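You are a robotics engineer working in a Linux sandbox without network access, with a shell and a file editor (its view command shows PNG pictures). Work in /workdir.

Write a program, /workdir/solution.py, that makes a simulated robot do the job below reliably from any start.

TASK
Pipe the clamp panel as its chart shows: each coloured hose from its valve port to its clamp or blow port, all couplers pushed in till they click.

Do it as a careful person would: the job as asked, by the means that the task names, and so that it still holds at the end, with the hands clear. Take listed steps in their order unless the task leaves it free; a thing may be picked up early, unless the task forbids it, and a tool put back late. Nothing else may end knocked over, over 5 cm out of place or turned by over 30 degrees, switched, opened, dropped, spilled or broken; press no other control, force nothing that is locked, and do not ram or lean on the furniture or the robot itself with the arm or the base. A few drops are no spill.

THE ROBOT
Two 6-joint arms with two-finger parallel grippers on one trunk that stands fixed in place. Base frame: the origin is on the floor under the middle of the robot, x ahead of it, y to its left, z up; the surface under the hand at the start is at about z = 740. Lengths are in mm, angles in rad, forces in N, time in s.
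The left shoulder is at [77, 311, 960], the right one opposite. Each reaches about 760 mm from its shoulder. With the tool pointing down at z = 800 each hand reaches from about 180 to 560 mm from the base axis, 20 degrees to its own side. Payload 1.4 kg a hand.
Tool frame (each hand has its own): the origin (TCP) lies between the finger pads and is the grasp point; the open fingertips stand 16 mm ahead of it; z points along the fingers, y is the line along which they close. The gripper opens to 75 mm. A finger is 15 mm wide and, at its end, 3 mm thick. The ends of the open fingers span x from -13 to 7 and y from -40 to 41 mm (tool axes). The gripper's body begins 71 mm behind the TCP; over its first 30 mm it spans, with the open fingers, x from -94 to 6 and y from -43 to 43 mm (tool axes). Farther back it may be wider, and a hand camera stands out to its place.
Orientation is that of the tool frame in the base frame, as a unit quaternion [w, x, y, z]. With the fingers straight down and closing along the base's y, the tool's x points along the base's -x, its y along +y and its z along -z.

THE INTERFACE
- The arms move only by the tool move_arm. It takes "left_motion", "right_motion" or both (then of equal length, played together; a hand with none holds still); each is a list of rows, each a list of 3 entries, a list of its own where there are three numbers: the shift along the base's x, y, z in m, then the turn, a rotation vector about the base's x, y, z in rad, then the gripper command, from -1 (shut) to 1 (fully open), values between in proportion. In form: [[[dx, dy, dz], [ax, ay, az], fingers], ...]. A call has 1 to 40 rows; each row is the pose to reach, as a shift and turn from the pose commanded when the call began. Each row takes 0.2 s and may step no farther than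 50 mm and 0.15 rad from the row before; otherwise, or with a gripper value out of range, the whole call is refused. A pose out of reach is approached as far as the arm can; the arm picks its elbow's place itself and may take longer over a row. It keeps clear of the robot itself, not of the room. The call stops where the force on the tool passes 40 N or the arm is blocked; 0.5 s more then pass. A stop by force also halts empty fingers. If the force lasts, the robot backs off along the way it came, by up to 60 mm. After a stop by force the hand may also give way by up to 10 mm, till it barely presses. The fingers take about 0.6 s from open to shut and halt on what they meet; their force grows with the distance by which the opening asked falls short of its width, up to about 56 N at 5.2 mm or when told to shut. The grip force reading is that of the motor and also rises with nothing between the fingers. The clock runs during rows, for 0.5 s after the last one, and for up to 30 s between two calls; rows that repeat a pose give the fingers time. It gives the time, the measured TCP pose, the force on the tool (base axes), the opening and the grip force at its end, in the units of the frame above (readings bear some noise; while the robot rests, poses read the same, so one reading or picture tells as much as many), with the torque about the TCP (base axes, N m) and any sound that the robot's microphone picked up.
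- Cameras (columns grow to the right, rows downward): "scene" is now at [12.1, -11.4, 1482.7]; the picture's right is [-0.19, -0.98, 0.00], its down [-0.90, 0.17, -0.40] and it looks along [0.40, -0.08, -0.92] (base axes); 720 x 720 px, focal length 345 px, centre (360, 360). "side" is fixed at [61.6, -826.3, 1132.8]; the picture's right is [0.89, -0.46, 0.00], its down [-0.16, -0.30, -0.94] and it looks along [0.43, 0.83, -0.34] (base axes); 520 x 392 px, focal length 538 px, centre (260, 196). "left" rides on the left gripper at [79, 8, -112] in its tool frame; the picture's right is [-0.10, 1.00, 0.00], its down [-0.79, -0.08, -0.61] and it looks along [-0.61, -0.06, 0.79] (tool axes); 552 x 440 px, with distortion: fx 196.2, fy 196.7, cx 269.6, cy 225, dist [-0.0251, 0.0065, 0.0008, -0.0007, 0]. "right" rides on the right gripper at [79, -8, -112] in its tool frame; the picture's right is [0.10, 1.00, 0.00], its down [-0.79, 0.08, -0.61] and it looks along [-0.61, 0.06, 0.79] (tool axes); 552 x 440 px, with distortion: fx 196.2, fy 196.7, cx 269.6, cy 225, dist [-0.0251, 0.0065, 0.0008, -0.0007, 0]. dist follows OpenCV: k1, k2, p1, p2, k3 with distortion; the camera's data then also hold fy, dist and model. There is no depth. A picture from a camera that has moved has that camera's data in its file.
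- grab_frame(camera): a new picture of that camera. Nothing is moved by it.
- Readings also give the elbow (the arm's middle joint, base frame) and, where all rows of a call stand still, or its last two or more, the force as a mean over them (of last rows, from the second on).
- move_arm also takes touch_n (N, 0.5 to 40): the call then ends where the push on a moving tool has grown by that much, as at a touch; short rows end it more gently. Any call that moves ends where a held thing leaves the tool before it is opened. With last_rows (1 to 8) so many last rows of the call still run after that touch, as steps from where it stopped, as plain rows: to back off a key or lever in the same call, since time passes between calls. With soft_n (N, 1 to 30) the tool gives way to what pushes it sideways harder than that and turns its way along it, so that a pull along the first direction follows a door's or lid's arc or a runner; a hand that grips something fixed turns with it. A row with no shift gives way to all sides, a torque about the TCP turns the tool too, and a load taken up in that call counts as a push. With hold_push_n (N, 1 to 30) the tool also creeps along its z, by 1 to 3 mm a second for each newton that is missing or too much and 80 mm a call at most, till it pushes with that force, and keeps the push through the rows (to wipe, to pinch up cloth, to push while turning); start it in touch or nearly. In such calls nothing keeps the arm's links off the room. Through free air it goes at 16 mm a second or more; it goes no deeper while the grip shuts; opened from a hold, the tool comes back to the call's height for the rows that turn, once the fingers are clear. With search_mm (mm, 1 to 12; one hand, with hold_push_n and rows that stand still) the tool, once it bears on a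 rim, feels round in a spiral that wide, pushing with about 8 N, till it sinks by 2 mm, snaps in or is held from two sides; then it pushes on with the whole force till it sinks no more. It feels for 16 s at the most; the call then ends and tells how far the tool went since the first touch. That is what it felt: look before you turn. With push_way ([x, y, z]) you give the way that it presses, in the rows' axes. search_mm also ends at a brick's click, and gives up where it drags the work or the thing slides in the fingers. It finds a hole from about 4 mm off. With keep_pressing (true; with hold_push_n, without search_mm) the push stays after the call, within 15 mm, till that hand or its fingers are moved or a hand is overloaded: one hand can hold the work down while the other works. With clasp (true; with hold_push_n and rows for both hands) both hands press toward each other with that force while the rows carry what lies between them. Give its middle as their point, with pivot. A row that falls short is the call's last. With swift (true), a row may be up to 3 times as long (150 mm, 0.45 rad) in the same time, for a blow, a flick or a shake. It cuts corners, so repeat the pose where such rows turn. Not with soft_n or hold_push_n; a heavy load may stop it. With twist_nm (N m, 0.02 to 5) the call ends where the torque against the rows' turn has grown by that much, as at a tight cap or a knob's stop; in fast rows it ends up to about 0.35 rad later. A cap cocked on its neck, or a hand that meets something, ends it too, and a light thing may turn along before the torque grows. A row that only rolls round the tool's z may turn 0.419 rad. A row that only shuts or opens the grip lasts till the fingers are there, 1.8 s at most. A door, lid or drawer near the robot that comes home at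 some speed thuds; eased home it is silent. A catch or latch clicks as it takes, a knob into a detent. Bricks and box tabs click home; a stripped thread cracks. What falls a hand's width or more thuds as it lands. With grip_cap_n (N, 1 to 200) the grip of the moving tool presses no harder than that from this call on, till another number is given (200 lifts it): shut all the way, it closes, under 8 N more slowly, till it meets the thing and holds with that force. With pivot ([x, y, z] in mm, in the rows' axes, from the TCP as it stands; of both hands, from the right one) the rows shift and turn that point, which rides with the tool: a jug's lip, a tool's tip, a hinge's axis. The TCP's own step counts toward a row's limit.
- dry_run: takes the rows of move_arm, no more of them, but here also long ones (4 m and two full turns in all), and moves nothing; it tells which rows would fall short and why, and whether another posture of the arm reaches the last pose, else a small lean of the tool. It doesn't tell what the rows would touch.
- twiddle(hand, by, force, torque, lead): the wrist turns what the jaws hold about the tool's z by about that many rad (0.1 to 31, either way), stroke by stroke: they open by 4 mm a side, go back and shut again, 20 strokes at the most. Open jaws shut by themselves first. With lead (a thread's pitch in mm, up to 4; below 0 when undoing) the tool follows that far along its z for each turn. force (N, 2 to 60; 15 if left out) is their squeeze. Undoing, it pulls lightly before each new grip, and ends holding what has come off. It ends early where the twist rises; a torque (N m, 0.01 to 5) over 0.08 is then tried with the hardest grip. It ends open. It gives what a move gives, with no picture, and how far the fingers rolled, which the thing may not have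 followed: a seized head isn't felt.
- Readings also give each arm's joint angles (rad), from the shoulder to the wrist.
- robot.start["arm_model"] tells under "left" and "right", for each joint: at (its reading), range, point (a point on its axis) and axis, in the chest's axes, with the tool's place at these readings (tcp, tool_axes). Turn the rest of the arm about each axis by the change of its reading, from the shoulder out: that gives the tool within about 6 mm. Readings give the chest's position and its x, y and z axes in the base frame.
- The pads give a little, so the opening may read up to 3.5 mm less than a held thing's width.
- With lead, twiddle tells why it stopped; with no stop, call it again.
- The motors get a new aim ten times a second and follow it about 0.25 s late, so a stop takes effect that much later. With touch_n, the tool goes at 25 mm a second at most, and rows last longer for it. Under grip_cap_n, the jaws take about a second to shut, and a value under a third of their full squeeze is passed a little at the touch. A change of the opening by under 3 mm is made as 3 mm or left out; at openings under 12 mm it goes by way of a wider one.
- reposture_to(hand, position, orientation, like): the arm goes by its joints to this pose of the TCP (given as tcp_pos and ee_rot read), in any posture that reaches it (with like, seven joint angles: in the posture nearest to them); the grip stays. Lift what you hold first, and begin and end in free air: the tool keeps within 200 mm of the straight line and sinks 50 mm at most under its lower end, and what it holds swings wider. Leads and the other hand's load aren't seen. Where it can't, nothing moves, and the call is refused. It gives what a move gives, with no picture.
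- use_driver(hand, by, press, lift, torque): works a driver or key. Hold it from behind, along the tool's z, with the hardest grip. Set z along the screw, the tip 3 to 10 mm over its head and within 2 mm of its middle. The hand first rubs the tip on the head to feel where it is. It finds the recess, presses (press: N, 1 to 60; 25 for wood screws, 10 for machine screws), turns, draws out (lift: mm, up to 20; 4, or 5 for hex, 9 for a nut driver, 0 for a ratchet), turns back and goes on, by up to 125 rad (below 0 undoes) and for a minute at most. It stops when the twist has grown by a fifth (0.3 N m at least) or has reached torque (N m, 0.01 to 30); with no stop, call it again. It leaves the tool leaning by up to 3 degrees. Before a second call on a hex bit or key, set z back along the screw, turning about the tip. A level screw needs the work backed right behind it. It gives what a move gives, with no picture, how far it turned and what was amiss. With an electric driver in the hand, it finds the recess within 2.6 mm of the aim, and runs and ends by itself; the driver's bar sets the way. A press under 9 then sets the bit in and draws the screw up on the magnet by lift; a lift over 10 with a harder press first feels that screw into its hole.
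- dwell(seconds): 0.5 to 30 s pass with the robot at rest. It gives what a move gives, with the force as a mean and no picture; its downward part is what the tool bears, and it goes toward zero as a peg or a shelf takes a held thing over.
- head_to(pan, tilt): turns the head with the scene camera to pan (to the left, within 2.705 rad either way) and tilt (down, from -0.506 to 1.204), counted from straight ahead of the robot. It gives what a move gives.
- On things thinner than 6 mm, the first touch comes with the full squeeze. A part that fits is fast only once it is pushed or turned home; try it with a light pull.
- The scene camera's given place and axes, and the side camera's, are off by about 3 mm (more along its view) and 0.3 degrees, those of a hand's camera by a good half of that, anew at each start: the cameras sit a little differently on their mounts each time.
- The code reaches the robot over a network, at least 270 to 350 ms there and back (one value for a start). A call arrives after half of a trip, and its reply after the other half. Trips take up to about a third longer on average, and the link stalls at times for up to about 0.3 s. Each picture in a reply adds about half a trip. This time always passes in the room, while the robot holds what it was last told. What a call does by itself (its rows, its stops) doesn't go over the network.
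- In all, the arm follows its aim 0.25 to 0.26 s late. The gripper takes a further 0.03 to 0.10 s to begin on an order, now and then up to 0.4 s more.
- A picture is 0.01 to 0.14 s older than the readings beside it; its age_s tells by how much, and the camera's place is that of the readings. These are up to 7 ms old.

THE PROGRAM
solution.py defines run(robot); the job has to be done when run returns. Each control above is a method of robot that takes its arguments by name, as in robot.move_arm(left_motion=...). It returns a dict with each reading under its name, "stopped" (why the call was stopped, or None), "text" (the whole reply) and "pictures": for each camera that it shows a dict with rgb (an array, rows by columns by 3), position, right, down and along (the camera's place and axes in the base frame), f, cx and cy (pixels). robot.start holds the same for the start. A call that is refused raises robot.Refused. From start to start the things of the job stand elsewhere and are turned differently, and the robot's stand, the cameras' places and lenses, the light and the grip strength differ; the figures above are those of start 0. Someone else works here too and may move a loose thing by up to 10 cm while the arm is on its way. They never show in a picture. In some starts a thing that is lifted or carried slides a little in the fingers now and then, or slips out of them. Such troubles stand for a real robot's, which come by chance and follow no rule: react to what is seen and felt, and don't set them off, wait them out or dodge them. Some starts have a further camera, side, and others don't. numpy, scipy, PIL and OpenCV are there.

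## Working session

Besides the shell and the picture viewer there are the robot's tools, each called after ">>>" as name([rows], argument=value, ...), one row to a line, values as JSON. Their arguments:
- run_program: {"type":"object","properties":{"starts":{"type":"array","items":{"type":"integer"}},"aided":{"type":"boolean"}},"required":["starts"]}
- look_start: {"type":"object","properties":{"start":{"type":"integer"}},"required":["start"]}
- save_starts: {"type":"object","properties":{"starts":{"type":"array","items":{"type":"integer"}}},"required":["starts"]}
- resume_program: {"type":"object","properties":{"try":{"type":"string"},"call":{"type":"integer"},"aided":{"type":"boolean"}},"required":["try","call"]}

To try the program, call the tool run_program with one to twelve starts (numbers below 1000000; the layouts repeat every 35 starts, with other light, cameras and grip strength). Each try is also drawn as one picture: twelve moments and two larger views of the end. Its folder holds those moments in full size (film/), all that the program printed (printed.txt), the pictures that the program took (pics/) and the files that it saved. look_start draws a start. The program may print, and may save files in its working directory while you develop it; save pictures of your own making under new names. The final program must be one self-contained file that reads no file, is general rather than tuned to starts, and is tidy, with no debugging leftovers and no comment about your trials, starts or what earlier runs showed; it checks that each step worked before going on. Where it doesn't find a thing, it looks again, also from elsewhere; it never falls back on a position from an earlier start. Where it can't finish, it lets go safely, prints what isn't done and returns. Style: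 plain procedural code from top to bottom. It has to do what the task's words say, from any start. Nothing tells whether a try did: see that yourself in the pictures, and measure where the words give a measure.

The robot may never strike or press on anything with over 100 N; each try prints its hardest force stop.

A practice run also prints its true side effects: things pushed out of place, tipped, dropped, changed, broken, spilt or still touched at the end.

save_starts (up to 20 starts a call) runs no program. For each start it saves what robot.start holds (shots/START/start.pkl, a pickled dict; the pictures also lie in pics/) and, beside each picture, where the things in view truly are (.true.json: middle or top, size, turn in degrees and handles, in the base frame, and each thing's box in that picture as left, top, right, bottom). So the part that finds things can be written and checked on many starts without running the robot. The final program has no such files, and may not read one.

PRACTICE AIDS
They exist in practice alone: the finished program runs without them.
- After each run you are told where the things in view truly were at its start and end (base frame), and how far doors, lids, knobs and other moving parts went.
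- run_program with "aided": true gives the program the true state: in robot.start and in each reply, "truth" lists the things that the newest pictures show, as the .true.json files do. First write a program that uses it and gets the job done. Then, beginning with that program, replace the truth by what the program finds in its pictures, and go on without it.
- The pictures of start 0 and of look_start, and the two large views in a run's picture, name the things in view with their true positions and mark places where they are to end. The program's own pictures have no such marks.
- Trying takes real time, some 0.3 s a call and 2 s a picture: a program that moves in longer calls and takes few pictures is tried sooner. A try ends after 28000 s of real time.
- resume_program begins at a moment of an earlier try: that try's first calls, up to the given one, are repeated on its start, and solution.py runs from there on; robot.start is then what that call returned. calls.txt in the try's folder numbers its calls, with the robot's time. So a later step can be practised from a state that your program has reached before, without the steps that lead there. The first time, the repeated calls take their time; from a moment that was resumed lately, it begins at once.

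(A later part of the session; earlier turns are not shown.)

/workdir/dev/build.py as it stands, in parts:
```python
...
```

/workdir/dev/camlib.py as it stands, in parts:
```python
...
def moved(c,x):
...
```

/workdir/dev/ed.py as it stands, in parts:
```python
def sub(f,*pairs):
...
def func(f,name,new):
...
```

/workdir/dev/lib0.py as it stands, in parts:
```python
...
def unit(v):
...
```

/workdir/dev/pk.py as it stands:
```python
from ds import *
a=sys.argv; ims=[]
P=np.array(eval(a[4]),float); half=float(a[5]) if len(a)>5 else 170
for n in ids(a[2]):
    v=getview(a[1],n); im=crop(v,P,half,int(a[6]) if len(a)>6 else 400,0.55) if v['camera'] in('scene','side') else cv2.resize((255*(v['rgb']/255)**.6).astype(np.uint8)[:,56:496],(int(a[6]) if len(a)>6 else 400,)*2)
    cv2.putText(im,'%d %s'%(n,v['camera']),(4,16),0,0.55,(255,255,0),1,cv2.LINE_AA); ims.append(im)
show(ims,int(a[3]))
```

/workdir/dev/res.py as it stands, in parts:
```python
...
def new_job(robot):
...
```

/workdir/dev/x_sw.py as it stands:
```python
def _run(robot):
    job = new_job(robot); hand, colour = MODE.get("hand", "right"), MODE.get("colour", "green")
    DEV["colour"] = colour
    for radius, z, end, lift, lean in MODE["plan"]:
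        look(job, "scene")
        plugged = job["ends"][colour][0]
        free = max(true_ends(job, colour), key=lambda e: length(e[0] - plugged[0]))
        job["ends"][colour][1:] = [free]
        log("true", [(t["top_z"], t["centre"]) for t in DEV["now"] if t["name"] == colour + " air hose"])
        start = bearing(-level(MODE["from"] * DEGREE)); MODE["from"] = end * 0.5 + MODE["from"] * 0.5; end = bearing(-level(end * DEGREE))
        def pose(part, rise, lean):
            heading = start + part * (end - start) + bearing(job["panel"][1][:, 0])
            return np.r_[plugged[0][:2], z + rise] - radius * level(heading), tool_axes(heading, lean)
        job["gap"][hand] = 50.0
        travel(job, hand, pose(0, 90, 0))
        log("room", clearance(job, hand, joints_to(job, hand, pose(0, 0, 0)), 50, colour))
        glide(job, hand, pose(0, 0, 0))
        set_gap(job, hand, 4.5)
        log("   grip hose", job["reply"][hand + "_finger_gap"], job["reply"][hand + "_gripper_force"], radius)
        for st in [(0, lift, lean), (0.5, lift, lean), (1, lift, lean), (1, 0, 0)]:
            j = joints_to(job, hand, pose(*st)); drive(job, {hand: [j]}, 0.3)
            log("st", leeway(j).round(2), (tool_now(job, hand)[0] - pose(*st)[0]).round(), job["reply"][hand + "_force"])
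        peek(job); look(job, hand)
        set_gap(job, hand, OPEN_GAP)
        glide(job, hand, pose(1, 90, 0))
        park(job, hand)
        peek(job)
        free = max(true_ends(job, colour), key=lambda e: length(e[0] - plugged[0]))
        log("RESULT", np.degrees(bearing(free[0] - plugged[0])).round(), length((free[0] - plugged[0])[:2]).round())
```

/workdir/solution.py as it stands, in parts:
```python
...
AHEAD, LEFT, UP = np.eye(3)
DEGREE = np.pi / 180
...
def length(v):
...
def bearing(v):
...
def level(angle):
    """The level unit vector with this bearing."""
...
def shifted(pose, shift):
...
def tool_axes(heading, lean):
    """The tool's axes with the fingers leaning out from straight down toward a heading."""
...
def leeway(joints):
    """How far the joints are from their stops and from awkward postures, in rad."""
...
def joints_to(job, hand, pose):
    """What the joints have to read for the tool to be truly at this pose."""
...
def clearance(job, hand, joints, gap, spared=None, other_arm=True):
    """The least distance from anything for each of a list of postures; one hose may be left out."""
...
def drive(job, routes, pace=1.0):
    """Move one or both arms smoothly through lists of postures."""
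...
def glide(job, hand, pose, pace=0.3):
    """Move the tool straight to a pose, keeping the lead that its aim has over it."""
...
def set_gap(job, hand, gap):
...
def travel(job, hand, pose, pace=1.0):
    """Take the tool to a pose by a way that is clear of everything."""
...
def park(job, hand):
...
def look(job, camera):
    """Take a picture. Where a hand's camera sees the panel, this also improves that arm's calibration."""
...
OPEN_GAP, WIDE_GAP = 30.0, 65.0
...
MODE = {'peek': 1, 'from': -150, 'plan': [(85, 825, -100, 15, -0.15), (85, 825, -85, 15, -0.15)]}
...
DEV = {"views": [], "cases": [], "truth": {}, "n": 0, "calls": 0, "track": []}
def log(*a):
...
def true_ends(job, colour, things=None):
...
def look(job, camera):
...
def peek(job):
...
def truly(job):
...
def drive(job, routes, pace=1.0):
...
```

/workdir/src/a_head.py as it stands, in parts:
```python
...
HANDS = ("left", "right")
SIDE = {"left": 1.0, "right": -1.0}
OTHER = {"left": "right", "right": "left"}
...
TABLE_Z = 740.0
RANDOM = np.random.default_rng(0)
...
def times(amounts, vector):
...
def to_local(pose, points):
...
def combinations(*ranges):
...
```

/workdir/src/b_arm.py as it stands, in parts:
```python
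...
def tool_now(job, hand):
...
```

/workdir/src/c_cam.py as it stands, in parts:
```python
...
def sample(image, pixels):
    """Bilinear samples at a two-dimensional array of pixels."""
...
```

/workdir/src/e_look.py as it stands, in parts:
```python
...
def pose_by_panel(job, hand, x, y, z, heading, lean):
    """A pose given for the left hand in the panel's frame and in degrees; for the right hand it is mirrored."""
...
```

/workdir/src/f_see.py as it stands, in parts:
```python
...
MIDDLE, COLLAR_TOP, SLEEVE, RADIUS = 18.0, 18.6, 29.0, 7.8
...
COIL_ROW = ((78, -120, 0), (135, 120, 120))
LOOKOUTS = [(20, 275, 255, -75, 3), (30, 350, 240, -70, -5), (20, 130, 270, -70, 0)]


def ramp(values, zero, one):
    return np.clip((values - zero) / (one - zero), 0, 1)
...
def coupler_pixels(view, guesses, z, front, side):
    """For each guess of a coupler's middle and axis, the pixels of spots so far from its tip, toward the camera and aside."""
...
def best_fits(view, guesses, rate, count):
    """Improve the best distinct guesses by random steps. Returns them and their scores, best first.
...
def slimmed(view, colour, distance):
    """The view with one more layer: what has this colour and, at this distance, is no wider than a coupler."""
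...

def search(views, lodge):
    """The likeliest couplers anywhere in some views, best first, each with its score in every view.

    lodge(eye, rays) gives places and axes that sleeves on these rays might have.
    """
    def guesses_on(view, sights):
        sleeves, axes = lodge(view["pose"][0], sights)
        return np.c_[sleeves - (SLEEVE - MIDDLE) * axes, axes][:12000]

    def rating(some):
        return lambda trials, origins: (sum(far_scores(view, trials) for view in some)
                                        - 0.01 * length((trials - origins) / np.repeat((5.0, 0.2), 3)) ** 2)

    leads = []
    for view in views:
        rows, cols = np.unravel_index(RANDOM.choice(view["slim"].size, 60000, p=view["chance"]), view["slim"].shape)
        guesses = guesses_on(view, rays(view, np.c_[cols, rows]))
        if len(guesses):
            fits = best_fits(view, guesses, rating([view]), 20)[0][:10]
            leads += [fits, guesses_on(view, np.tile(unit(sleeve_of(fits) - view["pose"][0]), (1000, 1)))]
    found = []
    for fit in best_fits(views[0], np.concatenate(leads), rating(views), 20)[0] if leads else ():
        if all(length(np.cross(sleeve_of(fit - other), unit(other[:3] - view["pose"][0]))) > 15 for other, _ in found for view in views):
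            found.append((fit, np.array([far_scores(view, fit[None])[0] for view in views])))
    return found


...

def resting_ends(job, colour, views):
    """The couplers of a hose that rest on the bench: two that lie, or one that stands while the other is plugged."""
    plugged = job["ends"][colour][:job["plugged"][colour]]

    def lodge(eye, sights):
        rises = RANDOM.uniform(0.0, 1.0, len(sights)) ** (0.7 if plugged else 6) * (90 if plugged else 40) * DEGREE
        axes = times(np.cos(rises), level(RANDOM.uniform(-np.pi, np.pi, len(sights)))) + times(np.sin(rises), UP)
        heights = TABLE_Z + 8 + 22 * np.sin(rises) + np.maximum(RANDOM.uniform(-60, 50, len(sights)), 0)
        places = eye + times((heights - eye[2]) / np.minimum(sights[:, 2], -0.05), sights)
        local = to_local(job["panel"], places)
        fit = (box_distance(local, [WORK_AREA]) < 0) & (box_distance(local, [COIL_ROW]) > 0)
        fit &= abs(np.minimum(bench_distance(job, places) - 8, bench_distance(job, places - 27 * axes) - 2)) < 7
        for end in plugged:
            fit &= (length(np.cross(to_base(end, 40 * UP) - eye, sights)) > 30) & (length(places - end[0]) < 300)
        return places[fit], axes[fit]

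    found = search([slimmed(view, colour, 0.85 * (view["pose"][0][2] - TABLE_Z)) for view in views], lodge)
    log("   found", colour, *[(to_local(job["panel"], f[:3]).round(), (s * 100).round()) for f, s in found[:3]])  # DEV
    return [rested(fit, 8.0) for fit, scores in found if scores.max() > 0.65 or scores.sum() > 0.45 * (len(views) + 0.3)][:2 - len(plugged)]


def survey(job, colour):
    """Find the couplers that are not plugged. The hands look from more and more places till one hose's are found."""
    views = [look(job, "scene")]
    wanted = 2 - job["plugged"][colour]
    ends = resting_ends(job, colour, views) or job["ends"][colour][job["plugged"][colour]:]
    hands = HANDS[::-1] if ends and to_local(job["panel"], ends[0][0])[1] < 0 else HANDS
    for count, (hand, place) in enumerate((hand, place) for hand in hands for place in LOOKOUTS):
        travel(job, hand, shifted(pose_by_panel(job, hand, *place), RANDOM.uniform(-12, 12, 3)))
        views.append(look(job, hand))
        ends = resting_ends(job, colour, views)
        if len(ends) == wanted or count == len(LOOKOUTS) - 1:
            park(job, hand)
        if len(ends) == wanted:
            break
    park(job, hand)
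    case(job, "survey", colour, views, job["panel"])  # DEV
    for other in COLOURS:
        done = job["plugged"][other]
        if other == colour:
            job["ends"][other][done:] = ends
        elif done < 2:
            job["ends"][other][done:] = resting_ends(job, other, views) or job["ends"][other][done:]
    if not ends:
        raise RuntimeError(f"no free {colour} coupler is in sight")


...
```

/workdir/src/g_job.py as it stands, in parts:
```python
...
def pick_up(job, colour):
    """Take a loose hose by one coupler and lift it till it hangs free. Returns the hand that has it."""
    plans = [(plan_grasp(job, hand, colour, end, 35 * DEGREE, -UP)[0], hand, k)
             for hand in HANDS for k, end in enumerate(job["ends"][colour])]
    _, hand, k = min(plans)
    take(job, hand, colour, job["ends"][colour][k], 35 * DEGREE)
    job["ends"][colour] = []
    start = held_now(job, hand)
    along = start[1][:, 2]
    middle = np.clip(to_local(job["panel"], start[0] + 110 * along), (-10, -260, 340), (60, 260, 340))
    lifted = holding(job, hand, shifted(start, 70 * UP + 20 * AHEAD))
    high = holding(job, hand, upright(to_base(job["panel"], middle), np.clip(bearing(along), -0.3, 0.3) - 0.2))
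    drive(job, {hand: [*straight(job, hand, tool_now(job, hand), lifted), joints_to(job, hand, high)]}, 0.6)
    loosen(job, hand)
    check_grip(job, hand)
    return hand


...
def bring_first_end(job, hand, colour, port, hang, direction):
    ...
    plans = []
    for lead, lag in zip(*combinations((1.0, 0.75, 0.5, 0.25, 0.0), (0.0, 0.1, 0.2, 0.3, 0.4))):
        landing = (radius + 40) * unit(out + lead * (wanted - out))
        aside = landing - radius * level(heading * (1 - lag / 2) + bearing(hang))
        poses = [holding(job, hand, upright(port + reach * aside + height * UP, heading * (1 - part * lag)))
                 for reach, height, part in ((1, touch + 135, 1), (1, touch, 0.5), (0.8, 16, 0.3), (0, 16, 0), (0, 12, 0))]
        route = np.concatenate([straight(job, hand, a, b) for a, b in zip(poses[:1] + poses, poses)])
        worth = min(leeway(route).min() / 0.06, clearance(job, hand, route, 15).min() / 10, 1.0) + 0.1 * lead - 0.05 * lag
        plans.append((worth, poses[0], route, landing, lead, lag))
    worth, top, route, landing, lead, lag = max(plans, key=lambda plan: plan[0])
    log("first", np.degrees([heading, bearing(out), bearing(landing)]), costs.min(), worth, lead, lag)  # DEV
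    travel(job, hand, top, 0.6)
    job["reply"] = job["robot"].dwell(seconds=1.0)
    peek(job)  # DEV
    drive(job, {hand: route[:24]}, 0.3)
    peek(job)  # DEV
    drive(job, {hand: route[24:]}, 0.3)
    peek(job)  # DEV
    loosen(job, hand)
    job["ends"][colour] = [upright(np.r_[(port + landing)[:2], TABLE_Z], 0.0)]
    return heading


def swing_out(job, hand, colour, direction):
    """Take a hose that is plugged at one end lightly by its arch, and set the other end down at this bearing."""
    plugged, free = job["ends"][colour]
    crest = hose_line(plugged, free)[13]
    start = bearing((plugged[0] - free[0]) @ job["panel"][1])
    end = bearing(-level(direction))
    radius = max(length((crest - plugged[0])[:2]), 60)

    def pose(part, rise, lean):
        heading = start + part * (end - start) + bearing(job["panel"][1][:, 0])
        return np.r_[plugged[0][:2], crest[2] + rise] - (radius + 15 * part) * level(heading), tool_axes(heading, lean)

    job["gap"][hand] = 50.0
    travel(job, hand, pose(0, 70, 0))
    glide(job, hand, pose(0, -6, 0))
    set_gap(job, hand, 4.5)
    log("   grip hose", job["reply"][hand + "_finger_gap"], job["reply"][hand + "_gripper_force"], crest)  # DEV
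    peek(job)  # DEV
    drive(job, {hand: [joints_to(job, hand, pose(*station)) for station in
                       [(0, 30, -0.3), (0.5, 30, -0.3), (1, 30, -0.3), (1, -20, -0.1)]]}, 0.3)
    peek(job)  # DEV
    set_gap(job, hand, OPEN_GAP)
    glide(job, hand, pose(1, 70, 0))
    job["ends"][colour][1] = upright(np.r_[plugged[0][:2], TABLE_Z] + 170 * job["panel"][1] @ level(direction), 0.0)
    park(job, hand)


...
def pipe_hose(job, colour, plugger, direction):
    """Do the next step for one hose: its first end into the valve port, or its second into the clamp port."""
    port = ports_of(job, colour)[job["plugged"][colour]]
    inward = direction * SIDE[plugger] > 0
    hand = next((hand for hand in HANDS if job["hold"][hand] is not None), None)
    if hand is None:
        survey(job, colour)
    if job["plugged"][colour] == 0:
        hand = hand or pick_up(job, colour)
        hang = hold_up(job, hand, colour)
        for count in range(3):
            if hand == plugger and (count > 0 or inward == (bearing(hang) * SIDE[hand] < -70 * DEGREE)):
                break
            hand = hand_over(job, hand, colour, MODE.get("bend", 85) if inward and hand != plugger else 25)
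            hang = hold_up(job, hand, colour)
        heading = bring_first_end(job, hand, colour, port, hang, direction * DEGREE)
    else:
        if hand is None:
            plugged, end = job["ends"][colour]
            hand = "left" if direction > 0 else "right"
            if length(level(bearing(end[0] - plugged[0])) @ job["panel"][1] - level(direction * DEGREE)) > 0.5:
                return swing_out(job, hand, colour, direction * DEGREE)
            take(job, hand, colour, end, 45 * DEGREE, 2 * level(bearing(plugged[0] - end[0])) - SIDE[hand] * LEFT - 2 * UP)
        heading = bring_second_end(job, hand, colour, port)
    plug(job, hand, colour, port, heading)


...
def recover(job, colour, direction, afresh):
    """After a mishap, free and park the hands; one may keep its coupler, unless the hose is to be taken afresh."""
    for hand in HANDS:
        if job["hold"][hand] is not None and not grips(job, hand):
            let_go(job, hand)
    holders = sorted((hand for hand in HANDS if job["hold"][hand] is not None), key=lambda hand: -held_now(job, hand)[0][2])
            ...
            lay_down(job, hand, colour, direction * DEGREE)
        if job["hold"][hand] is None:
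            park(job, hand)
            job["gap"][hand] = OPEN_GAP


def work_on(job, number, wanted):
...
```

>>> resume_program(try="040_start41", call=266, aided=true)

```text
start 41: the program ran to its end; ended at 670 s after 29 calls; force stops 0; side effects: none; picture: runs/044_start41/film.png
truly, at the start (base frame, mm): red air hose middle [354.0, -354.0, 745.0]; red coupler middle [494.0, -362.0, 748.0], turned -95.0 degrees; red coupler middle [215.0, -337.0, 748.0], turned -95.0 degrees; blue air hose middle [373.0, 140.0, 745.0]; blue coupler middle [513.0, 133.0, 748.0], turned -91.0 degrees; blue coupler middle [233.0, 138.0, 748.0], turned -91.0 degrees; yellow air hose middle [361.0, -274.0, 745.0]; yellow coupler middle [501.0, -277.0, 748.0], turned -93.0 degrees; yellow coupler middle [222.0, -262.0, 748.0], turned -93.0 degrees; green air hose middle [451.0, 246.0, 748.0]; green coupler middle [583.0, 199.0, 748.0], turned -105.0 degrees; green coupler middle [320.0, 297.0, 748.0], turned -116.0 degrees; black air hose middle [407.0, 230.0, 745.0]; black coupler middle [538.0, 280.0, 748.0], turned -65.0 degrees; black coupler middle [276.0, 180.0, 748.0], turned -72.0 degrees; black knurled nut middle [370.0, -505.0, 748.0], turned -90.0 degrees
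truly, at the end (base frame, mm): red air hose middle [354.0, -354.0, 745.0]; red coupler middle [494.0, -362.0, 748.0], turned -95.0 degrees; red coupler middle [215.0, -337.0, 748.0], turned -95.0 degrees; blue air hose middle [346.0, -12.0, 861.0]; blue coupler middle [420.0, -15.0, 794.0], turned -139.0 degrees; blue coupler middle [280.0, -2.0, 794.0], turned 138.0 degrees; yellow air hose middle [348.0, -57.0, 863.0]; yellow coupler middle [280.0, -60.0, 794.0], turned 4.0 degrees; yellow coupler middle [420.0, -60.0, 795.0], turned 22.0 degrees; green air hose middle [363.0, -159.0, 830.0]; green coupler middle [420.0, -105.0, 794.0], turned -92.0 degrees; green coupler middle [294.0, -236.0, 758.0], turned -23.0 degrees; black air hose middle [407.0, 230.0, 745.0]; black coupler middle [538.0, 280.0, 748.0], turned -65.0 degrees; black coupler middle [276.0, 180.0, 748.0], turned -72.0 degrees; black knurled nut middle [290.0, -505.0, 748.0], turned -90.0 degrees
plugged {'red': 0, 'blue': 2, 'yellow': 2, 'green': 1, 'black': 0} clock 669.5
```

```bash
cd /workdir/dev; ./lg 44 60; python3 pk.py 44 2,3,4,6,7,8 3 "(350,-170,790)" 190 450
```

```text
 603.7 c268 true [(862.0, [352.0, -139.0, 834.0])]
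 607.3 c269 room [4.2]
 616.6 c271    grip hose 4.9 1.0 85
 619.2 c272 st 0.45 [-0. -0.  1.] [-3.4, -1.2, 1.7]
 623.1 c273 st 0.47 [-2. -1.  0.] [-0.9, -0.7, -0.9]
 626.9 c274 st 0.51 [-2. -0. -0.] [1.1, 0.7, 0.1]
 629.2 c275 st 0.66 [-1. -1. -0.] [6.0, 3.0, -0.1]
 629.2 c276 peek 0 2 (([ 70., -45.,  34.]), ([ 0., -0., 10.])) (([   7., -208.,    1.]), ([6., 1., 8.]))
 638.8 c281 peek 0 4 (([ 70., -45.,  34.]), ([ 0., -0., 10.])) (([ -58., -164.,    0.]), ([1., 3., 9.]))
 638.8 c281 RESULT -137.0 175.0
 638.8 c282 true [(862.0, [355.0, -148.0, 835.0])]
 642.9 c283 room [16.4]
 647.8 c285    grip hose 5.3 0.6 85
 650.3 c286 st 0.47 [-3. -1.  1.] [-2.1, -0.7, -0.2]
 653.5 c287 st 0.5 [-5. -3.  1.] [-3.4, -1.8, 0.8]
 657.3 c288 st 0.54 [-4. -2.  1.] [-3.0, -2.3, 1.2]
 659.6 c289 st 0.64 [-3. -3.  0.] [0.9, 0.2, 1.2]
 659.6 c290 peek 0 6 (([ 69., -45.,  34.]), ([ 0., -0., 10.])) (([ -43., -188.,    2.]), ([ 9., -0.,  4.]))
 669.5 c295 peek 0 8 (([ 69., -45.,  34.]), ([ 0., -0., 10.])) (([ -62., -182.,    0.]), ([3., 3., 9.]))
 669.5 c295 RESULT -134.0 191.0
```

View /workdir/view/a.png

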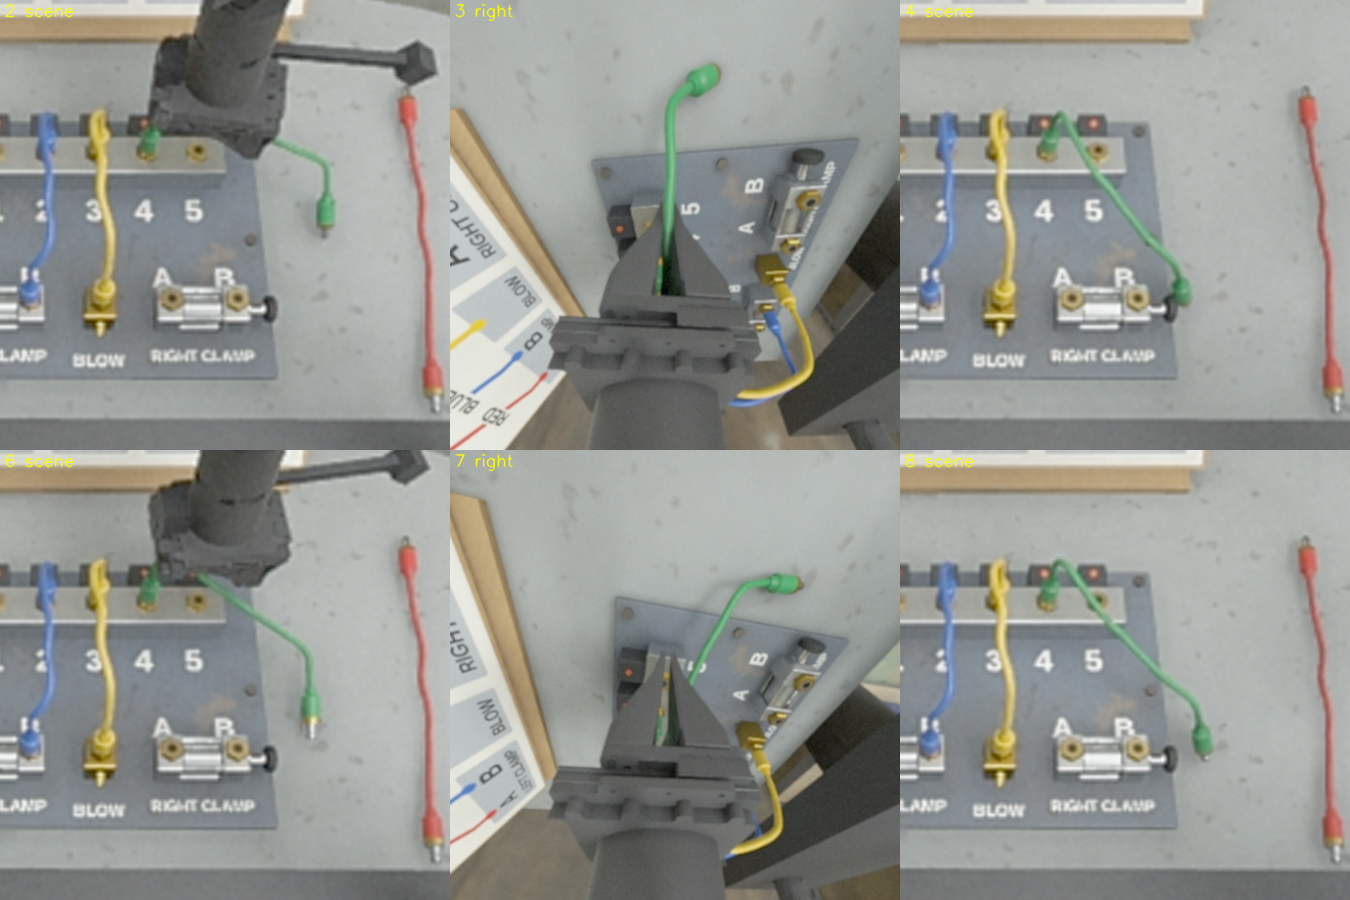

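```bash
cd /workdir/dev; sed -i 's/set_gap(job, hand, 4.5)/set_gap(job, hand, MODE.get("pinch", 3.0))/' x_sw.py; python3 res.py 40 266 peek=1 from=-150 'plan=[(85,828,-100,20,-0.25),(85,828,-85,20,-0.25)]'; cat x_sw.py >> ../solution.py
```

```text
(no output)
```

>>> resume_program(try="040_start41", call=266, aided=true)

```text
start 41: the program ran to its end; ended at 667 s after 29 calls; force stops 0; side effects: none; picture: runs/045_start41/film.png
truly, at the start (base frame, mm): red air hose middle [354.0, -354.0, 745.0]; red coupler middle [494.0, -362.0, 748.0], turned -95.0 degrees; red coupler middle [215.0, -337.0, 748.0], turned -95.0 degrees; blue air hose middle [373.0, 140.0, 745.0]; blue coupler middle [513.0, 133.0, 748.0], turned -91.0 degrees; blue coupler middle [233.0, 138.0, 748.0], turned -91.0 degrees; yellow air hose middle [361.0, -274.0, 745.0]; yellow coupler middle [501.0, -277.0, 748.0], turned -93.0 degrees; yellow coupler middle [222.0, -262.0, 748.0], turned -93.0 degrees; green air hose middle [451.0, 246.0, 748.0]; green coupler middle [583.0, 199.0, 748.0], turned -105.0 degrees; green coupler middle [320.0, 297.0, 748.0], turned -116.0 degrees; black air hose middle [407.0, 230.0, 745.0]; black coupler middle [538.0, 280.0, 748.0], turned -65.0 degrees; black coupler middle [276.0, 180.0, 748.0], turned -72.0 degrees; black knurled nut middle [370.0, -505.0, 748.0], turned -90.0 degrees
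truly, at the end (base frame, mm): red air hose middle [354.0, -354.0, 745.0]; red coupler middle [494.0, -362.0, 748.0], turned -95.0 degrees; red coupler middle [215.0, -337.0, 748.0], turned -95.0 degrees; blue air hose middle [346.0, -12.0, 861.0]; blue coupler middle [420.0, -15.0, 794.0], turned -139.0 degrees; blue coupler middle [280.0, -2.0, 794.0], turned 138.0 degrees; yellow air hose middle [348.0, -57.0, 863.0]; yellow coupler middle [280.0, -60.0, 794.0], turned 4.0 degrees; yellow coupler middle [420.0, -60.0, 795.0], turned 22.0 degrees; green air hose middle [365.0, -161.0, 831.0]; green coupler middle [420.0, -105.0, 794.0], turned -91.0 degrees; green coupler middle [300.0, -239.0, 758.0], turned -18.0 degrees; black air hose middle [407.0, 230.0, 745.0]; black coupler middle [538.0, 280.0, 748.0], turned -65.0 degrees; black coupler middle [276.0, 180.0, 748.0], turned -72.0 degrees; black knurled nut middle [290.0, -505.0, 748.0], turned -90.0 degrees
plugged {'red': 0, 'blue': 2, 'yellow': 2, 'green': 1, 'black': 0} clock 666.6
```

```bash
cd /workdir/dev; ./lg 45 60; python3 pk.py 45 2,3,4,6,7,8 3 "(350,-170,790)" 190 400
```

```text
 603.7 c268 true [(862.0, [352.0, -139.0, 834.0])]
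 607.1 c269 room [4.6]
 611.8 c271    grip hose 3.8 5.3 85
 615.0 c272 st 0.3 [-1. -0.  1.] [-3.5, -1.5, 0.5]
 618.9 c273 st 0.33 [-2. -1.  0.] [0.5, 0.2, -0.2]
 622.7 c274 st 0.4 [-2. -1.  0.] [1.4, 1.0, -0.3]
 625.6 c275 st 0.65 [-2. -1. -1.] [0.3, 0.6, 1.2]
 625.6 c276 peek 0 2 (([ 70., -45.,  34.]), ([ 0., -0., 10.])) (([  22., -214.,   -0.]), ([4., 2., 9.]))
 635.1 c281 peek 0 4 (([ 70., -45.,  34.]), ([ 0., -0., 10.])) (([ -58., -164.,    0.]), ([1., 3., 9.]))
 635.1 c281 RESULT -137.0 175.0
 635.1 c282 true [(862.0, [356.0, -148.0, 835.0])]
 639.3 c283 room [17.3]
 644.2 c285    grip hose 3.0 0.6 85
 647.2 c286 st 0.33 [-3. -2.  2.] [-4.2, -1.8, -0.2]
 650.5 c287 st 0.39 [-4. -2.  0.] [-1.4, -1.4, 0.5]
 653.7 c288 st 0.47 [-4. -3.  0.] [-2.0, -1.9, 0.7]
 656.6 c289 st 0.63 [-3. -3. -0.] [2.9, 1.1, -0.1]
 656.6 c290 peek 0 6 (([ 69., -45.,  34.]), ([ 0., -0., 10.])) (([ -41., -181.,    3.]), ([ 9., -0.,  4.]))
 666.6 c295 peek 0 8 (([ 69., -45.,  34.]), ([ 0., -0., 10.])) (([ -57., -185.,    0.]), ([3., 3., 9.]))
 666.6 c295 RESULT -132.0 189.0
```

View /workdir/view/a.png

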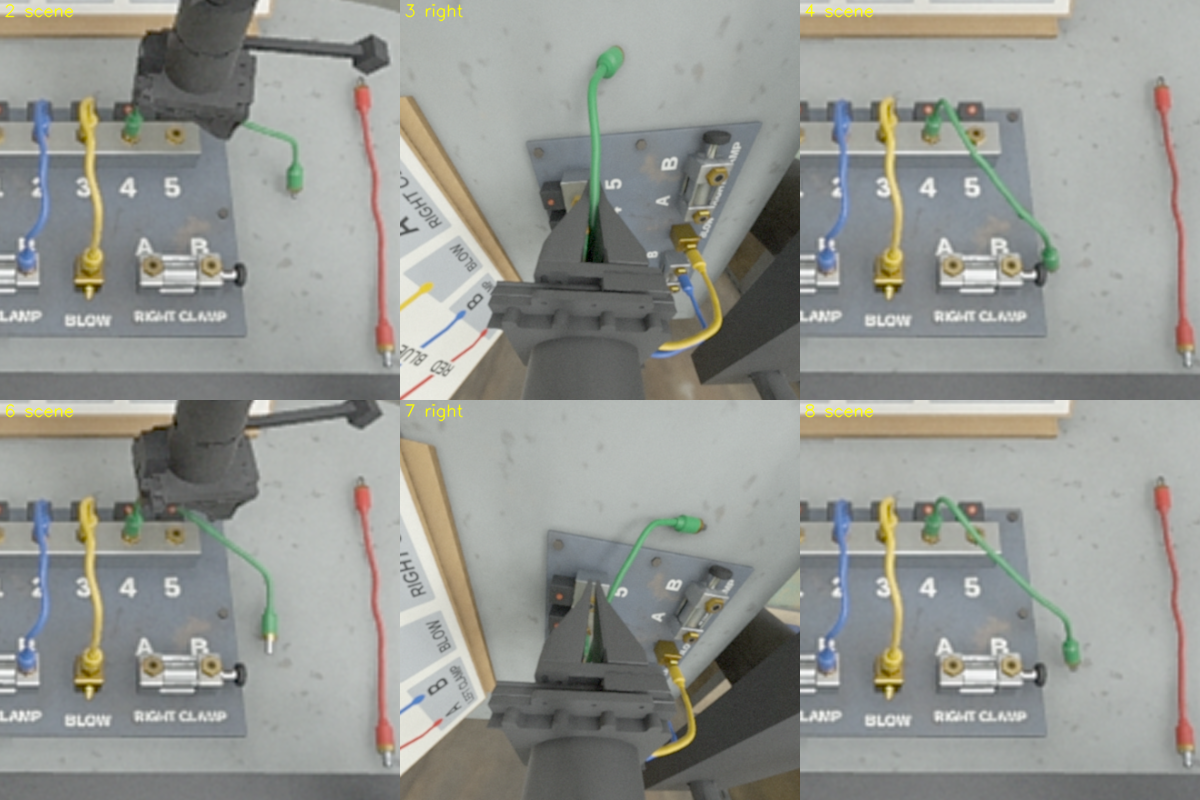

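```bash
cd /workdir/dev; python3 - <<'E'
s=open('x_sw.py').read()
s=s.replace('for radius, z, end, lift, lean in','for radius, z, end, lift, lean, dr, dz, l2 in').replace('def pose(part, rise, lean):','def pose(part, rise, lean, out=0):').replace('- radius * level(heading)','- (radius + out) * level(heading)').replace('(1, 0, 0)]','(1, dz, l2, dr)]')
open('x_sw.py','w').write(s)
E
python3 res.py 40 266 peek=1 from=-150 'plan=[(85,826,-95,15,-0.25,18,-14,-0.25)]'; cat x_sw.py >> ../solution.py
```

```text
(no output)
```

>>> resume_program(try="040_start41", call=266, aided=true)

```text
start 41: the program ran to its end; ended at 636 s after 15 calls; force stops 0; side effects: none; picture: runs/046_start41/film.png
truly, at the start (base frame, mm): red air hose middle [354.0, -354.0, 745.0]; red coupler middle [494.0, -362.0, 748.0], turned -95.0 degrees; red coupler middle [215.0, -337.0, 748.0], turned -95.0 degrees; blue air hose middle [373.0, 140.0, 745.0]; blue coupler middle [513.0, 133.0, 748.0], turned -91.0 degrees; blue coupler middle [233.0, 138.0, 748.0], turned -91.0 degrees; yellow air hose middle [361.0, -274.0, 745.0]; yellow coupler middle [501.0, -277.0, 748.0], turned -93.0 degrees; yellow coupler middle [222.0, -262.0, 748.0], turned -93.0 degrees; green air hose middle [451.0, 246.0, 748.0]; green coupler middle [583.0, 199.0, 748.0], turned -105.0 degrees; green coupler middle [320.0, 297.0, 748.0], turned -116.0 degrees; black air hose middle [407.0, 230.0, 745.0]; black coupler middle [538.0, 280.0, 748.0], turned -65.0 degrees; black coupler middle [276.0, 180.0, 748.0], turned -72.0 degrees; black knurled nut middle [370.0, -505.0, 748.0], turned -90.0 degrees
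truly, at the end (base frame, mm): red air hose middle [354.0, -354.0, 745.0]; red coupler middle [494.0, -362.0, 748.0], turned -95.0 degrees; red coupler middle [215.0, -337.0, 748.0], turned -95.0 degrees; blue air hose middle [346.0, -12.0, 861.0]; blue coupler middle [420.0, -15.0, 794.0], turned -139.0 degrees; blue coupler middle [280.0, -2.0, 794.0], turned 138.0 degrees; yellow air hose middle [348.0, -57.0, 863.0]; yellow coupler middle [280.0, -60.0, 794.0], turned 4.0 degrees; yellow coupler middle [420.0, -60.0, 795.0], turned 22.0 degrees; green air hose middle [356.0, -155.0, 833.0]; green coupler middle [420.0, -105.0, 794.0], turned -91.0 degrees; green coupler middle [282.0, -219.0, 759.0], turned -26.0 degrees; black air hose middle [407.0, 230.0, 745.0]; black coupler middle [538.0, 280.0, 748.0], turned -65.0 degrees; black coupler middle [276.0, 180.0, 748.0], turned -72.0 degrees; black knurled nut middle [290.0, -505.0, 748.0], turned -90.0 degrees
plugged {'red': 0, 'blue': 2, 'yellow': 2, 'green': 1, 'black': 0} clock 635.2
```

```bash
cd /workdir/dev; ./lg 46 60; python3 pk.py 46 2,3,4 3 "(350,-170,790)" 190 400
```

```text
 603.7 c268 true [(862.0, [352.0, -139.0, 834.0])]
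 607.3 c269 room [4.2]
 612.0 c271    grip hose 3.4 4.3 85
 615.0 c272 st 0.32 [-2. -1.  2.] [-3.0, -1.8, 0.9]
 619.1 c273 st 0.36 [-2. -1.  1.] [-4.1, -2.2, 0.2]
 623.1 c274 st 0.45 [-2. -2. -0.] [-0.3, 0.6, -1.3]
 625.2 c275 st 0.57 [-1.  0.  1.] [1.8, 1.9, 0.9]
 625.2 c276 peek 0 2 (([ 69., -45.,  34.]), ([ 0., -0., 10.])) (([  44., -243.,    0.]), ([3., 4., 9.]))
 635.2 c281 peek 0 4 (([ 70., -45.,  34.]), ([ 0., -0., 10.])) (([ -75., -162.,    1.]), ([4., 2., 9.]))
 635.2 c281 RESULT -141.0 187.0
```

View /workdir/view/a.png

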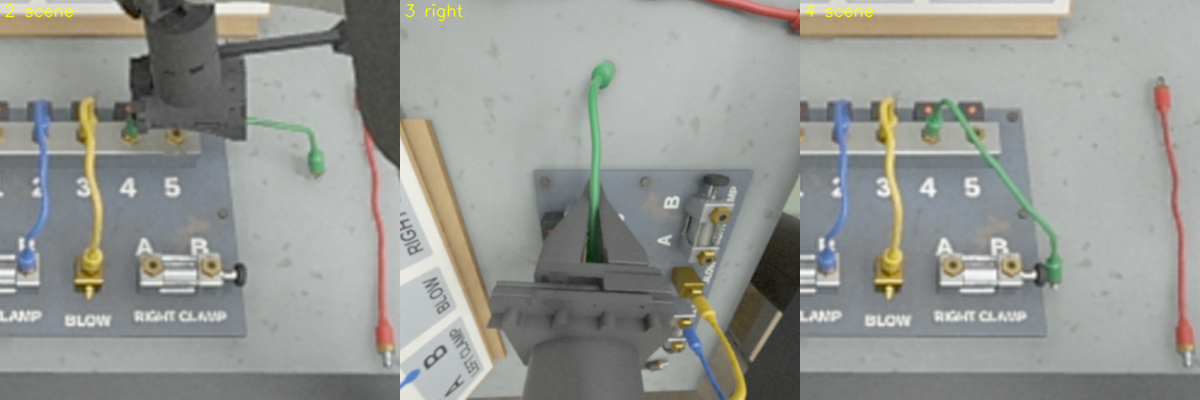

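```bash
cd /workdir/dev; cat > x_sw.py <<'E'

def _run(robot):
    job = new_job(robot); hand, colour = MODE.get("hand", "right"), MODE.get("colour", "green")
    DEV["colour"] = colour
    for plan in MODE["plan"]:
        look(job, "scene")
        plugged = job["ends"][colour][0]
        def pose(b, radius, z, lean, twist=0):
            heading = (b + 180) * DEGREE + bearing(job["panel"][1][:, 0])
            return np.r_[plugged[0][:2], z] - radius * level(heading), tool_axes(heading + twist * DEGREE, lean)
        job["gap"][hand] = 50.0
        travel(job, hand, shifted(pose(*plan[0]), 90 * UP))
        log("room", clearance(job, hand, joints_to(job, hand, pose(*plan[0])), 50, colour))
        glide(job, hand, pose(*plan[0]))
        set_gap(job, hand, MODE.get("pinch", 3.0))
        log("   grip hose", job["reply"][hand + "_finger_gap"], job["reply"][hand + "_gripper_force"])
        for st in plan[1:]:
            j = joints_to(job, hand, pose(*st)); drive(job, {hand: [j]}, 0.3)
            log("st", st, leeway(j).round(2), truly(job)[1:])
        peek(job); look(job, hand)
        set_gap(job, hand, OPEN_GAP)
        log("open", truly(job)[1:])
        glide(job, hand, shifted(pose(*plan[-1]), 90 * UP))
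        park(job, hand)
        peek(job)
        free = max(true_ends(job, colour), key=lambda e: length(e[0] - plugged[0]))
        log("RESULT", np.degrees(bearing(free[0] - plugged[0])).round(), length((free[0] - plugged[0])[:2]).round())
E
python3 res.py 40 266 peek=1 'plan=[[(-150,85,826,0),(-150,85,841,-.25),(-120,85,841,-.25),(-85,85,841,-.25),(-85,103,812,-.25),(-100,88,826,-.1),(-118,85,826,0)]]'; cat x_sw.py >> ../solution.py
```

```text
(no output)
```

>>> resume_program(try="040_start41", call=266, aided=true)

```text
start 41: the program ran to its end; ended at 642 s after 17 calls; force stops 0; side effects: none; picture: runs/047_start41/film.png
truly, at the start (base frame, mm): red air hose middle [354.0, -354.0, 745.0]; red coupler middle [494.0, -362.0, 748.0], turned -95.0 degrees; red coupler middle [215.0, -337.0, 748.0], turned -95.0 degrees; blue air hose middle [373.0, 140.0, 745.0]; blue coupler middle [513.0, 133.0, 748.0], turned -91.0 degrees; blue coupler middle [233.0, 138.0, 748.0], turned -91.0 degrees; yellow air hose middle [361.0, -274.0, 745.0]; yellow coupler middle [501.0, -277.0, 748.0], turned -93.0 degrees; yellow coupler middle [222.0, -262.0, 748.0], turned -93.0 degrees; green air hose middle [451.0, 246.0, 748.0]; green coupler middle [583.0, 199.0, 748.0], turned -105.0 degrees; green coupler middle [320.0, 297.0, 748.0], turned -116.0 degrees; black air hose middle [407.0, 230.0, 745.0]; black coupler middle [538.0, 280.0, 748.0], turned -65.0 degrees; black coupler middle [276.0, 180.0, 748.0], turned -72.0 degrees; black knurled nut middle [370.0, -505.0, 748.0], turned -90.0 degrees
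truly, at the end (base frame, mm): red air hose middle [354.0, -354.0, 745.0]; red coupler middle [494.0, -362.0, 748.0], turned -95.0 degrees; red coupler middle [215.0, -337.0, 748.0], turned -95.0 degrees; blue air hose middle [346.0, -12.0, 861.0]; blue coupler middle [420.0, -15.0, 794.0], turned -139.0 degrees; blue coupler middle [280.0, -2.0, 794.0], turned 138.0 degrees; yellow air hose middle [348.0, -57.0, 863.0]; yellow coupler middle [280.0, -60.0, 794.0], turned 4.0 degrees; yellow coupler middle [420.0, -60.0, 795.0], turned 22.0 degrees; green air hose middle [376.0, -169.0, 834.0]; green coupler middle [420.0, -105.0, 794.0], turned -91.0 degrees; green coupler middle [342.0, -258.0, 759.0], turned 0.0 degrees; black air hose middle [407.0, 230.0, 745.0]; black coupler middle [538.0, 280.0, 748.0], turned -65.0 degrees; black coupler middle [276.0, 180.0, 748.0], turned -72.0 degrees; black knurled nut middle [290.0, -505.0, 748.0], turned -90.0 degrees
plugged {'red': 0, 'blue': 2, 'yellow': 2, 'green': 1, 'black': 0} clock 641.7
```

```bash
cd /workdir/dev; ./lg 47 60
```

```text
 607.3 c269 room [4.2]
 612.2 c271    grip hose 3.4 4.3
 615.2 c272 st (-150, 85, 841, -0.25) 0.32 [(([ -58., -131.,   11.]), ([ 1., -0., 10.]))]
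 619.5 c273 st (-120, 85, 841, -0.25) 0.36 [(([ -13., -182.,   12.]), ([ 2.,  0., 10.]))]
 624.1 c274 st (-85, 85, 841, -0.25) 0.49 [(([  73., -205.,   12.]), ([ 2.,  1., 10.]))]
 626.2 c275 st (-85, 103, 812, -0.25) 0.61 [(([  74., -244.,    0.]), ([3., 4., 9.]))]
 629.2 c276 st (-100, 88, 826, -0.1) 0.59 [(([  38., -221.,    0.]), ([2., 3., 9.]))]
 632.5 c277 st (-118, 85, 826, 0) 0.68 [(([  -5., -210.,    0.]), ([2., 3., 9.]))]
 632.5 c278 peek 0 2 (([ 69., -45.,  34.]), ([ 0., -0., 10.])) (([  -5., -210.,    0.]), ([2., 3., 9.]))
 635.4 c280 open [(([  -8., -205.,    0.]), ([1., 3., 9.]))]
 641.7 c283 peek 0 4 (([ 70., -45.,  34.]), ([ 0., -0., 10.])) (([ -10., -205.,    0.]), ([1., 3., 9.]))
 641.7 c283 RESULT -117.0 179.0
```

```bash
cd /workdir/dev; cat ed.py; cat > /tmp/e.py <<'E'
from ed import *
sub('f_see','''def resting_ends(job, colour, views):
    """The couplers of a hose that rest on the bench: two that lie, or one that stands while the other is plugged."""
    plugged = job["ends"][colour][:job["plugged"][colour]]
''','''def arch_from(plugged, views):
    """The middle of a hose that arches out from a plugged coupler and the way that it runs on there, or None."""
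    outs = RANDOM.uniform(-np.pi, np.pi, 30000)
    guesses = np.c_[plugged[0] + ARCH_RADIUS * level(outs) + times(RANDOM.uniform(25, 110, len(outs)), UP),
                    unit(level(RANDOM.normal(outs, 0.25)) + times(RANDOM.uniform(-0.8, 0.1, len(outs)), UP))]
    runs, sides = combinations(MIDDLE + np.linspace(-30, 30, 9), (-8, 0, 8))

    def ridge(view, trials):
        left, middle, right = sample(view["slim"], coupler_pixels(view, trials, runs, 0, sides)).reshape(-1, 9, 3).T
        return np.maximum(middle - (left + right) / 2, 0).mean(0)

    def rate(trials, _):
        out = (trials[:, :3] - plugged[0]) * (1, 1, 0)
        return (np.mean([np.sqrt(ridge(view, trials)) for view in views], 0)
                - 0.002 * (length(out) - ARCH_RADIUS) ** 2 - 0.1 * length(trials[:, 3:] - unit(unit(out) - 0.3 * UP)) ** 2)

    fits, scores = best_fits(views[0], guesses, rate, 10)
    log("   arch", fits[0, :3], np.degrees([bearing(fits[0, :3] - plugged[0]), bearing(fits[0, 3:]), np.arcsin(fits[0, 5])]).round(), [int(100 * ridge(view, fits[:1])[0]) for view in views], (100 * scores[0]).round(), (100 * scores[length(fits[:, :3] - fits[0, :3]) > 15][:1]).round())  # DEV
    return (fits[0, :3], fits[0, 3:]) if scores[0] > 0.45 else None


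def from_above(views, colour):
    return [slimmed(view, colour, 0.85 * (view["pose"][0][2] - TABLE_Z)) for view in views]


def find_arch(job, hand, colour):
    """Find the middle of a hose that is plugged at one end, with the head's camera and one hand's."""
    for place in LOOKOUTS:
        travel(job, hand, pose_by_panel(job, hand, *place))
        arch = arch_from(job["ends"][colour][0], from_above([look(job, "scene"), look(job, hand)], colour))
        if arch:
            return arch
    raise RuntimeError(f"the {colour} hose isn't in sight at its port")


def resting_ends(job, colour, views):
    """The couplers of a hose that rest on the bench: two that lie, or one that stands while the other is plugged."""
    plugged, views = job["ends"][colour][:job["plugged"][colour]], from_above(views, colour)
    arch = plugged and len(views) > 1 and arch_from(plugged[0], views)
''')
sub('f_see','''(length(places - end[0]) < 300)
''','''(length(places - end[0]) < 300)
        if arch:
            fit &= length((places - arch[0] - 100 * arch[1])[:, :2]) < 75
''')
sub('f_see','''search([slimmed(view, colour, 0.85 * (view["pose"][0][2] - TABLE_Z)) for view in views], lodge)''','search(views, lodge)')
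sub('f_see','''LOOKOUTS = [(20, 275, 255, -75, 3), (30, 350, 240, -70, -5), (20, 130, 270, -70, 0)]
''','''LOOKOUTS = [(20, 275, 255, -75, 3), (30, 350, 240, -70, -5), (20, 130, 270, -70, 0)]
# How far out from its port the middle of a hose is, while its other end stands on the table.
ARCH_RADIUS = 85.0
''')
func('g_job','swing_out','''def swing_out(job, hand, colour):
    """Unless a plugged hose arches out to a hand's side, take it lightly by its middle and lead it there.

    It is first led too far and drawn down, or it would spring back. Returns whether it had to be moved.
    """
    middle, way = find_arch(job, hand, colour)
    port = job["ends"][colour][0][0]
    start = (SIDE[hand] * bearing((middle - port) @ job["panel"][1]) / DEGREE + 90) % 360 - 90
    if 50 < start < 135:
        return False

    def posture(angle, radius, height, lean):
        out = job["panel"][1] @ level(angle * SIDE[hand] * DEGREE)
        return joints_to(job, hand, (port + radius * out + height * UP, tool_axes(bearing(-out), lean)))

    del job["ends"][colour][1:]
    grasp = (middle - 2 * UP, tool_axes(bearing(-way), 0.0))
    if clearance(job, hand, joints_to(job, hand, grasp), OPEN_GAP, colour)[0] < -3:
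        raise RuntimeError(f"the {hand} hand can't get at the {colour} hose")
    travel(job, hand, shifted(grasp, 70 * UP))
    look(job, hand)
    glide(job, hand, grasp)
    set_gap(job, hand, 3.0)
    log("   grip hose", job["reply"][hand + "_finger_gap"], job["reply"][hand + "_gripper_force"], *truly(job))  # DEV
    if job["reply"][hand + "_gripper_force"] > 0.5:
        lifted = max(grasp[0][2] - port[2], 52) + 18
        stations = [(angle, ARCH_RADIUS, lifted, -0.25) for angle in np.linspace(start, 85, 4)]
        stations += [(85, 103, 38, -0.25), (100, 88, 52, -0.1), (116, ARCH_RADIUS, 52, 0.0)]
        drive(job, {hand: [posture(*station) for station in stations]}, 0.3)
    peek(job)  # DEV
    set_gap(job, hand, OPEN_GAP)
    glide(job, hand, shifted(tool_now(job, hand), 70 * UP))
    return True
''')
sub('g_job','''    if hand is None:
        survey(job, colour)
    if job["plugged"][colour] == 0:
''','''    if job["plugged"][colour] == 0:
''')
sub('g_job','''Returns the hand that has it."""
''','''Returns the hand that has it."""
    survey(job, colour)
''')
sub('g_job','MODE.get("bend", 85)','85')
sub('g_job','''            plugged, end = job["ends"][colour]
            hand = "left" if direction > 0 else "right"
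            if length(level(bearing(end[0] - plugged[0])) @ job["panel"][1] - level(direction * DEGREE)) > 0.5:
                return swing_out(job, hand, colour, direction * DEGREE)
''','''            hand = "left" if direction > 0 else "right"
            for _ in range(3):
                if not swing_out(job, hand, colour):
                    break
            survey(job, colour)
            plugged, end = job["ends"][colour]
''')
sub('g_job','''        if job["hold"][hand] is None:
            park(job, hand)
            job["gap"][hand] = OPEN_GAP
''','''        if job["hold"][hand] is None:
            set_gap(job, hand, max(job["gap"][hand], OPEN_GAP))
            park(job, hand)
            job["gap"][hand] = OPEN_GAP
''')
sub('g_job','''        plans.append((worth, poses[0], route, landing, lead, lag))
    worth, top, route, landing, lead, lag = max(plans, key=lambda plan: plan[0])
    log("first", np.degrees([heading, bearing(out), bearing(landing)]), costs.min(), worth, lead, lag)  # DEV
''','''        plans.append((worth, poses[0], route, landing))
    _, top, route, landing = max(plans, key=lambda plan: plan[0])
    log("first", np.degrees([heading, bearing(out), bearing(landing)]), costs.min(), _)  # DEV
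''')
sub('g_job','''    drive(job, {hand: route[:24]}, 0.3)
    peek(job)  # DEV
    drive(job, {hand: route[24:]}, 0.3)
''','''    drive(job, {hand: route}, 0.3)
''')
sub('f_see','''    hands = HANDS[::-1] if ends and to_local(job["panel"], ends[0][0])[1] < 0 else HANDS
''','''    first = first or ("right" if ends and to_local(job["panel"], ends[0][0])[1] < 0 else "left")
''')
sub('f_see','for hand in hands for place in LOOKOUTS','for hand in (first, OTHER[first]) for place in LOOKOUTS')
sub('f_see','def survey(job, colour):','def survey(job, colour, first=None):')
sub('g_job','''            survey(job, colour)
            plugged, end''','''            survey(job, colour, hand)
            plugged, end''')
E
PYTHONPATH=. python3 /tmp/e.py; python3 res.py 40 266 peek=0
```

```text
def sub(f,*pairs):
    p='/workdir/src/'+f; s=open(p).read()
    for a,b in zip(pairs[::2],pairs[1::2]):
        assert s.count(a)==1,(f,s.count(a),a[:80]); s=s.replace(a,b)
    open(p,'w').write(s)
def func(f,name,new):
    import re
    p='/workdir/src/'+f; s=open(p).read()
    m=re.search(r'^def %s\(.*?(?=^\S|\Z)'%name,s[s.index('def %s('%name):].replace('\n','\n',1),re.S|re.M)
    i=s.index('def %s('%name); j=re.search(r'\n(?=[^\s])',s[i:]); j=i+j.end() if j else len(s)
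    open(p,'w').write(s[:i]+(new.strip('\n')+'\n\n\n' if new.strip() else '')+s[j:])Traceback (most recent call last):
  File "/tmp/e.py", line 2, in <module>
    sub('f_see','''def resting_ends(job, colour, views):
    ~~~^^^^^^^^^^^^^^^^^^^^^^^^^^^^^^^^^^^^^^^^^^^^^^^^^
        """The couplers of a hose that rest on the bench: two that lie, or one that stands while the other is plugged."""
        ^^^^^^^^^^^^^^^^^^^^^^^^^^^^^^^^^^^^^^^^^^^^^^^^^^^^^^^^^^^^^^^^^^^^^^^^^^^^^^^^^^^^^^^^^^^^^^^^^^^^^^^^^^^^^^^^^
    ...<39 lines>...
        arch = plugged and len(views) > 1 and arch_from(plugged[0], views)
        ^^^^^^^^^^^^^^^^^^^^^^^^^^^^^^^^^^^^^^^^^^^^^^^^^^^^^^^^^^^^^^^^^^
    ''')
    ^^^^
  File "/workdir/dev/ed.py", line 2, in sub
    p='/workdir/src/'+f; s=open(p).read()
                           ~~~~^^^
FileNotFoundError: [Errno 2] No such file or directory: '/workdir/src/f_see'
```

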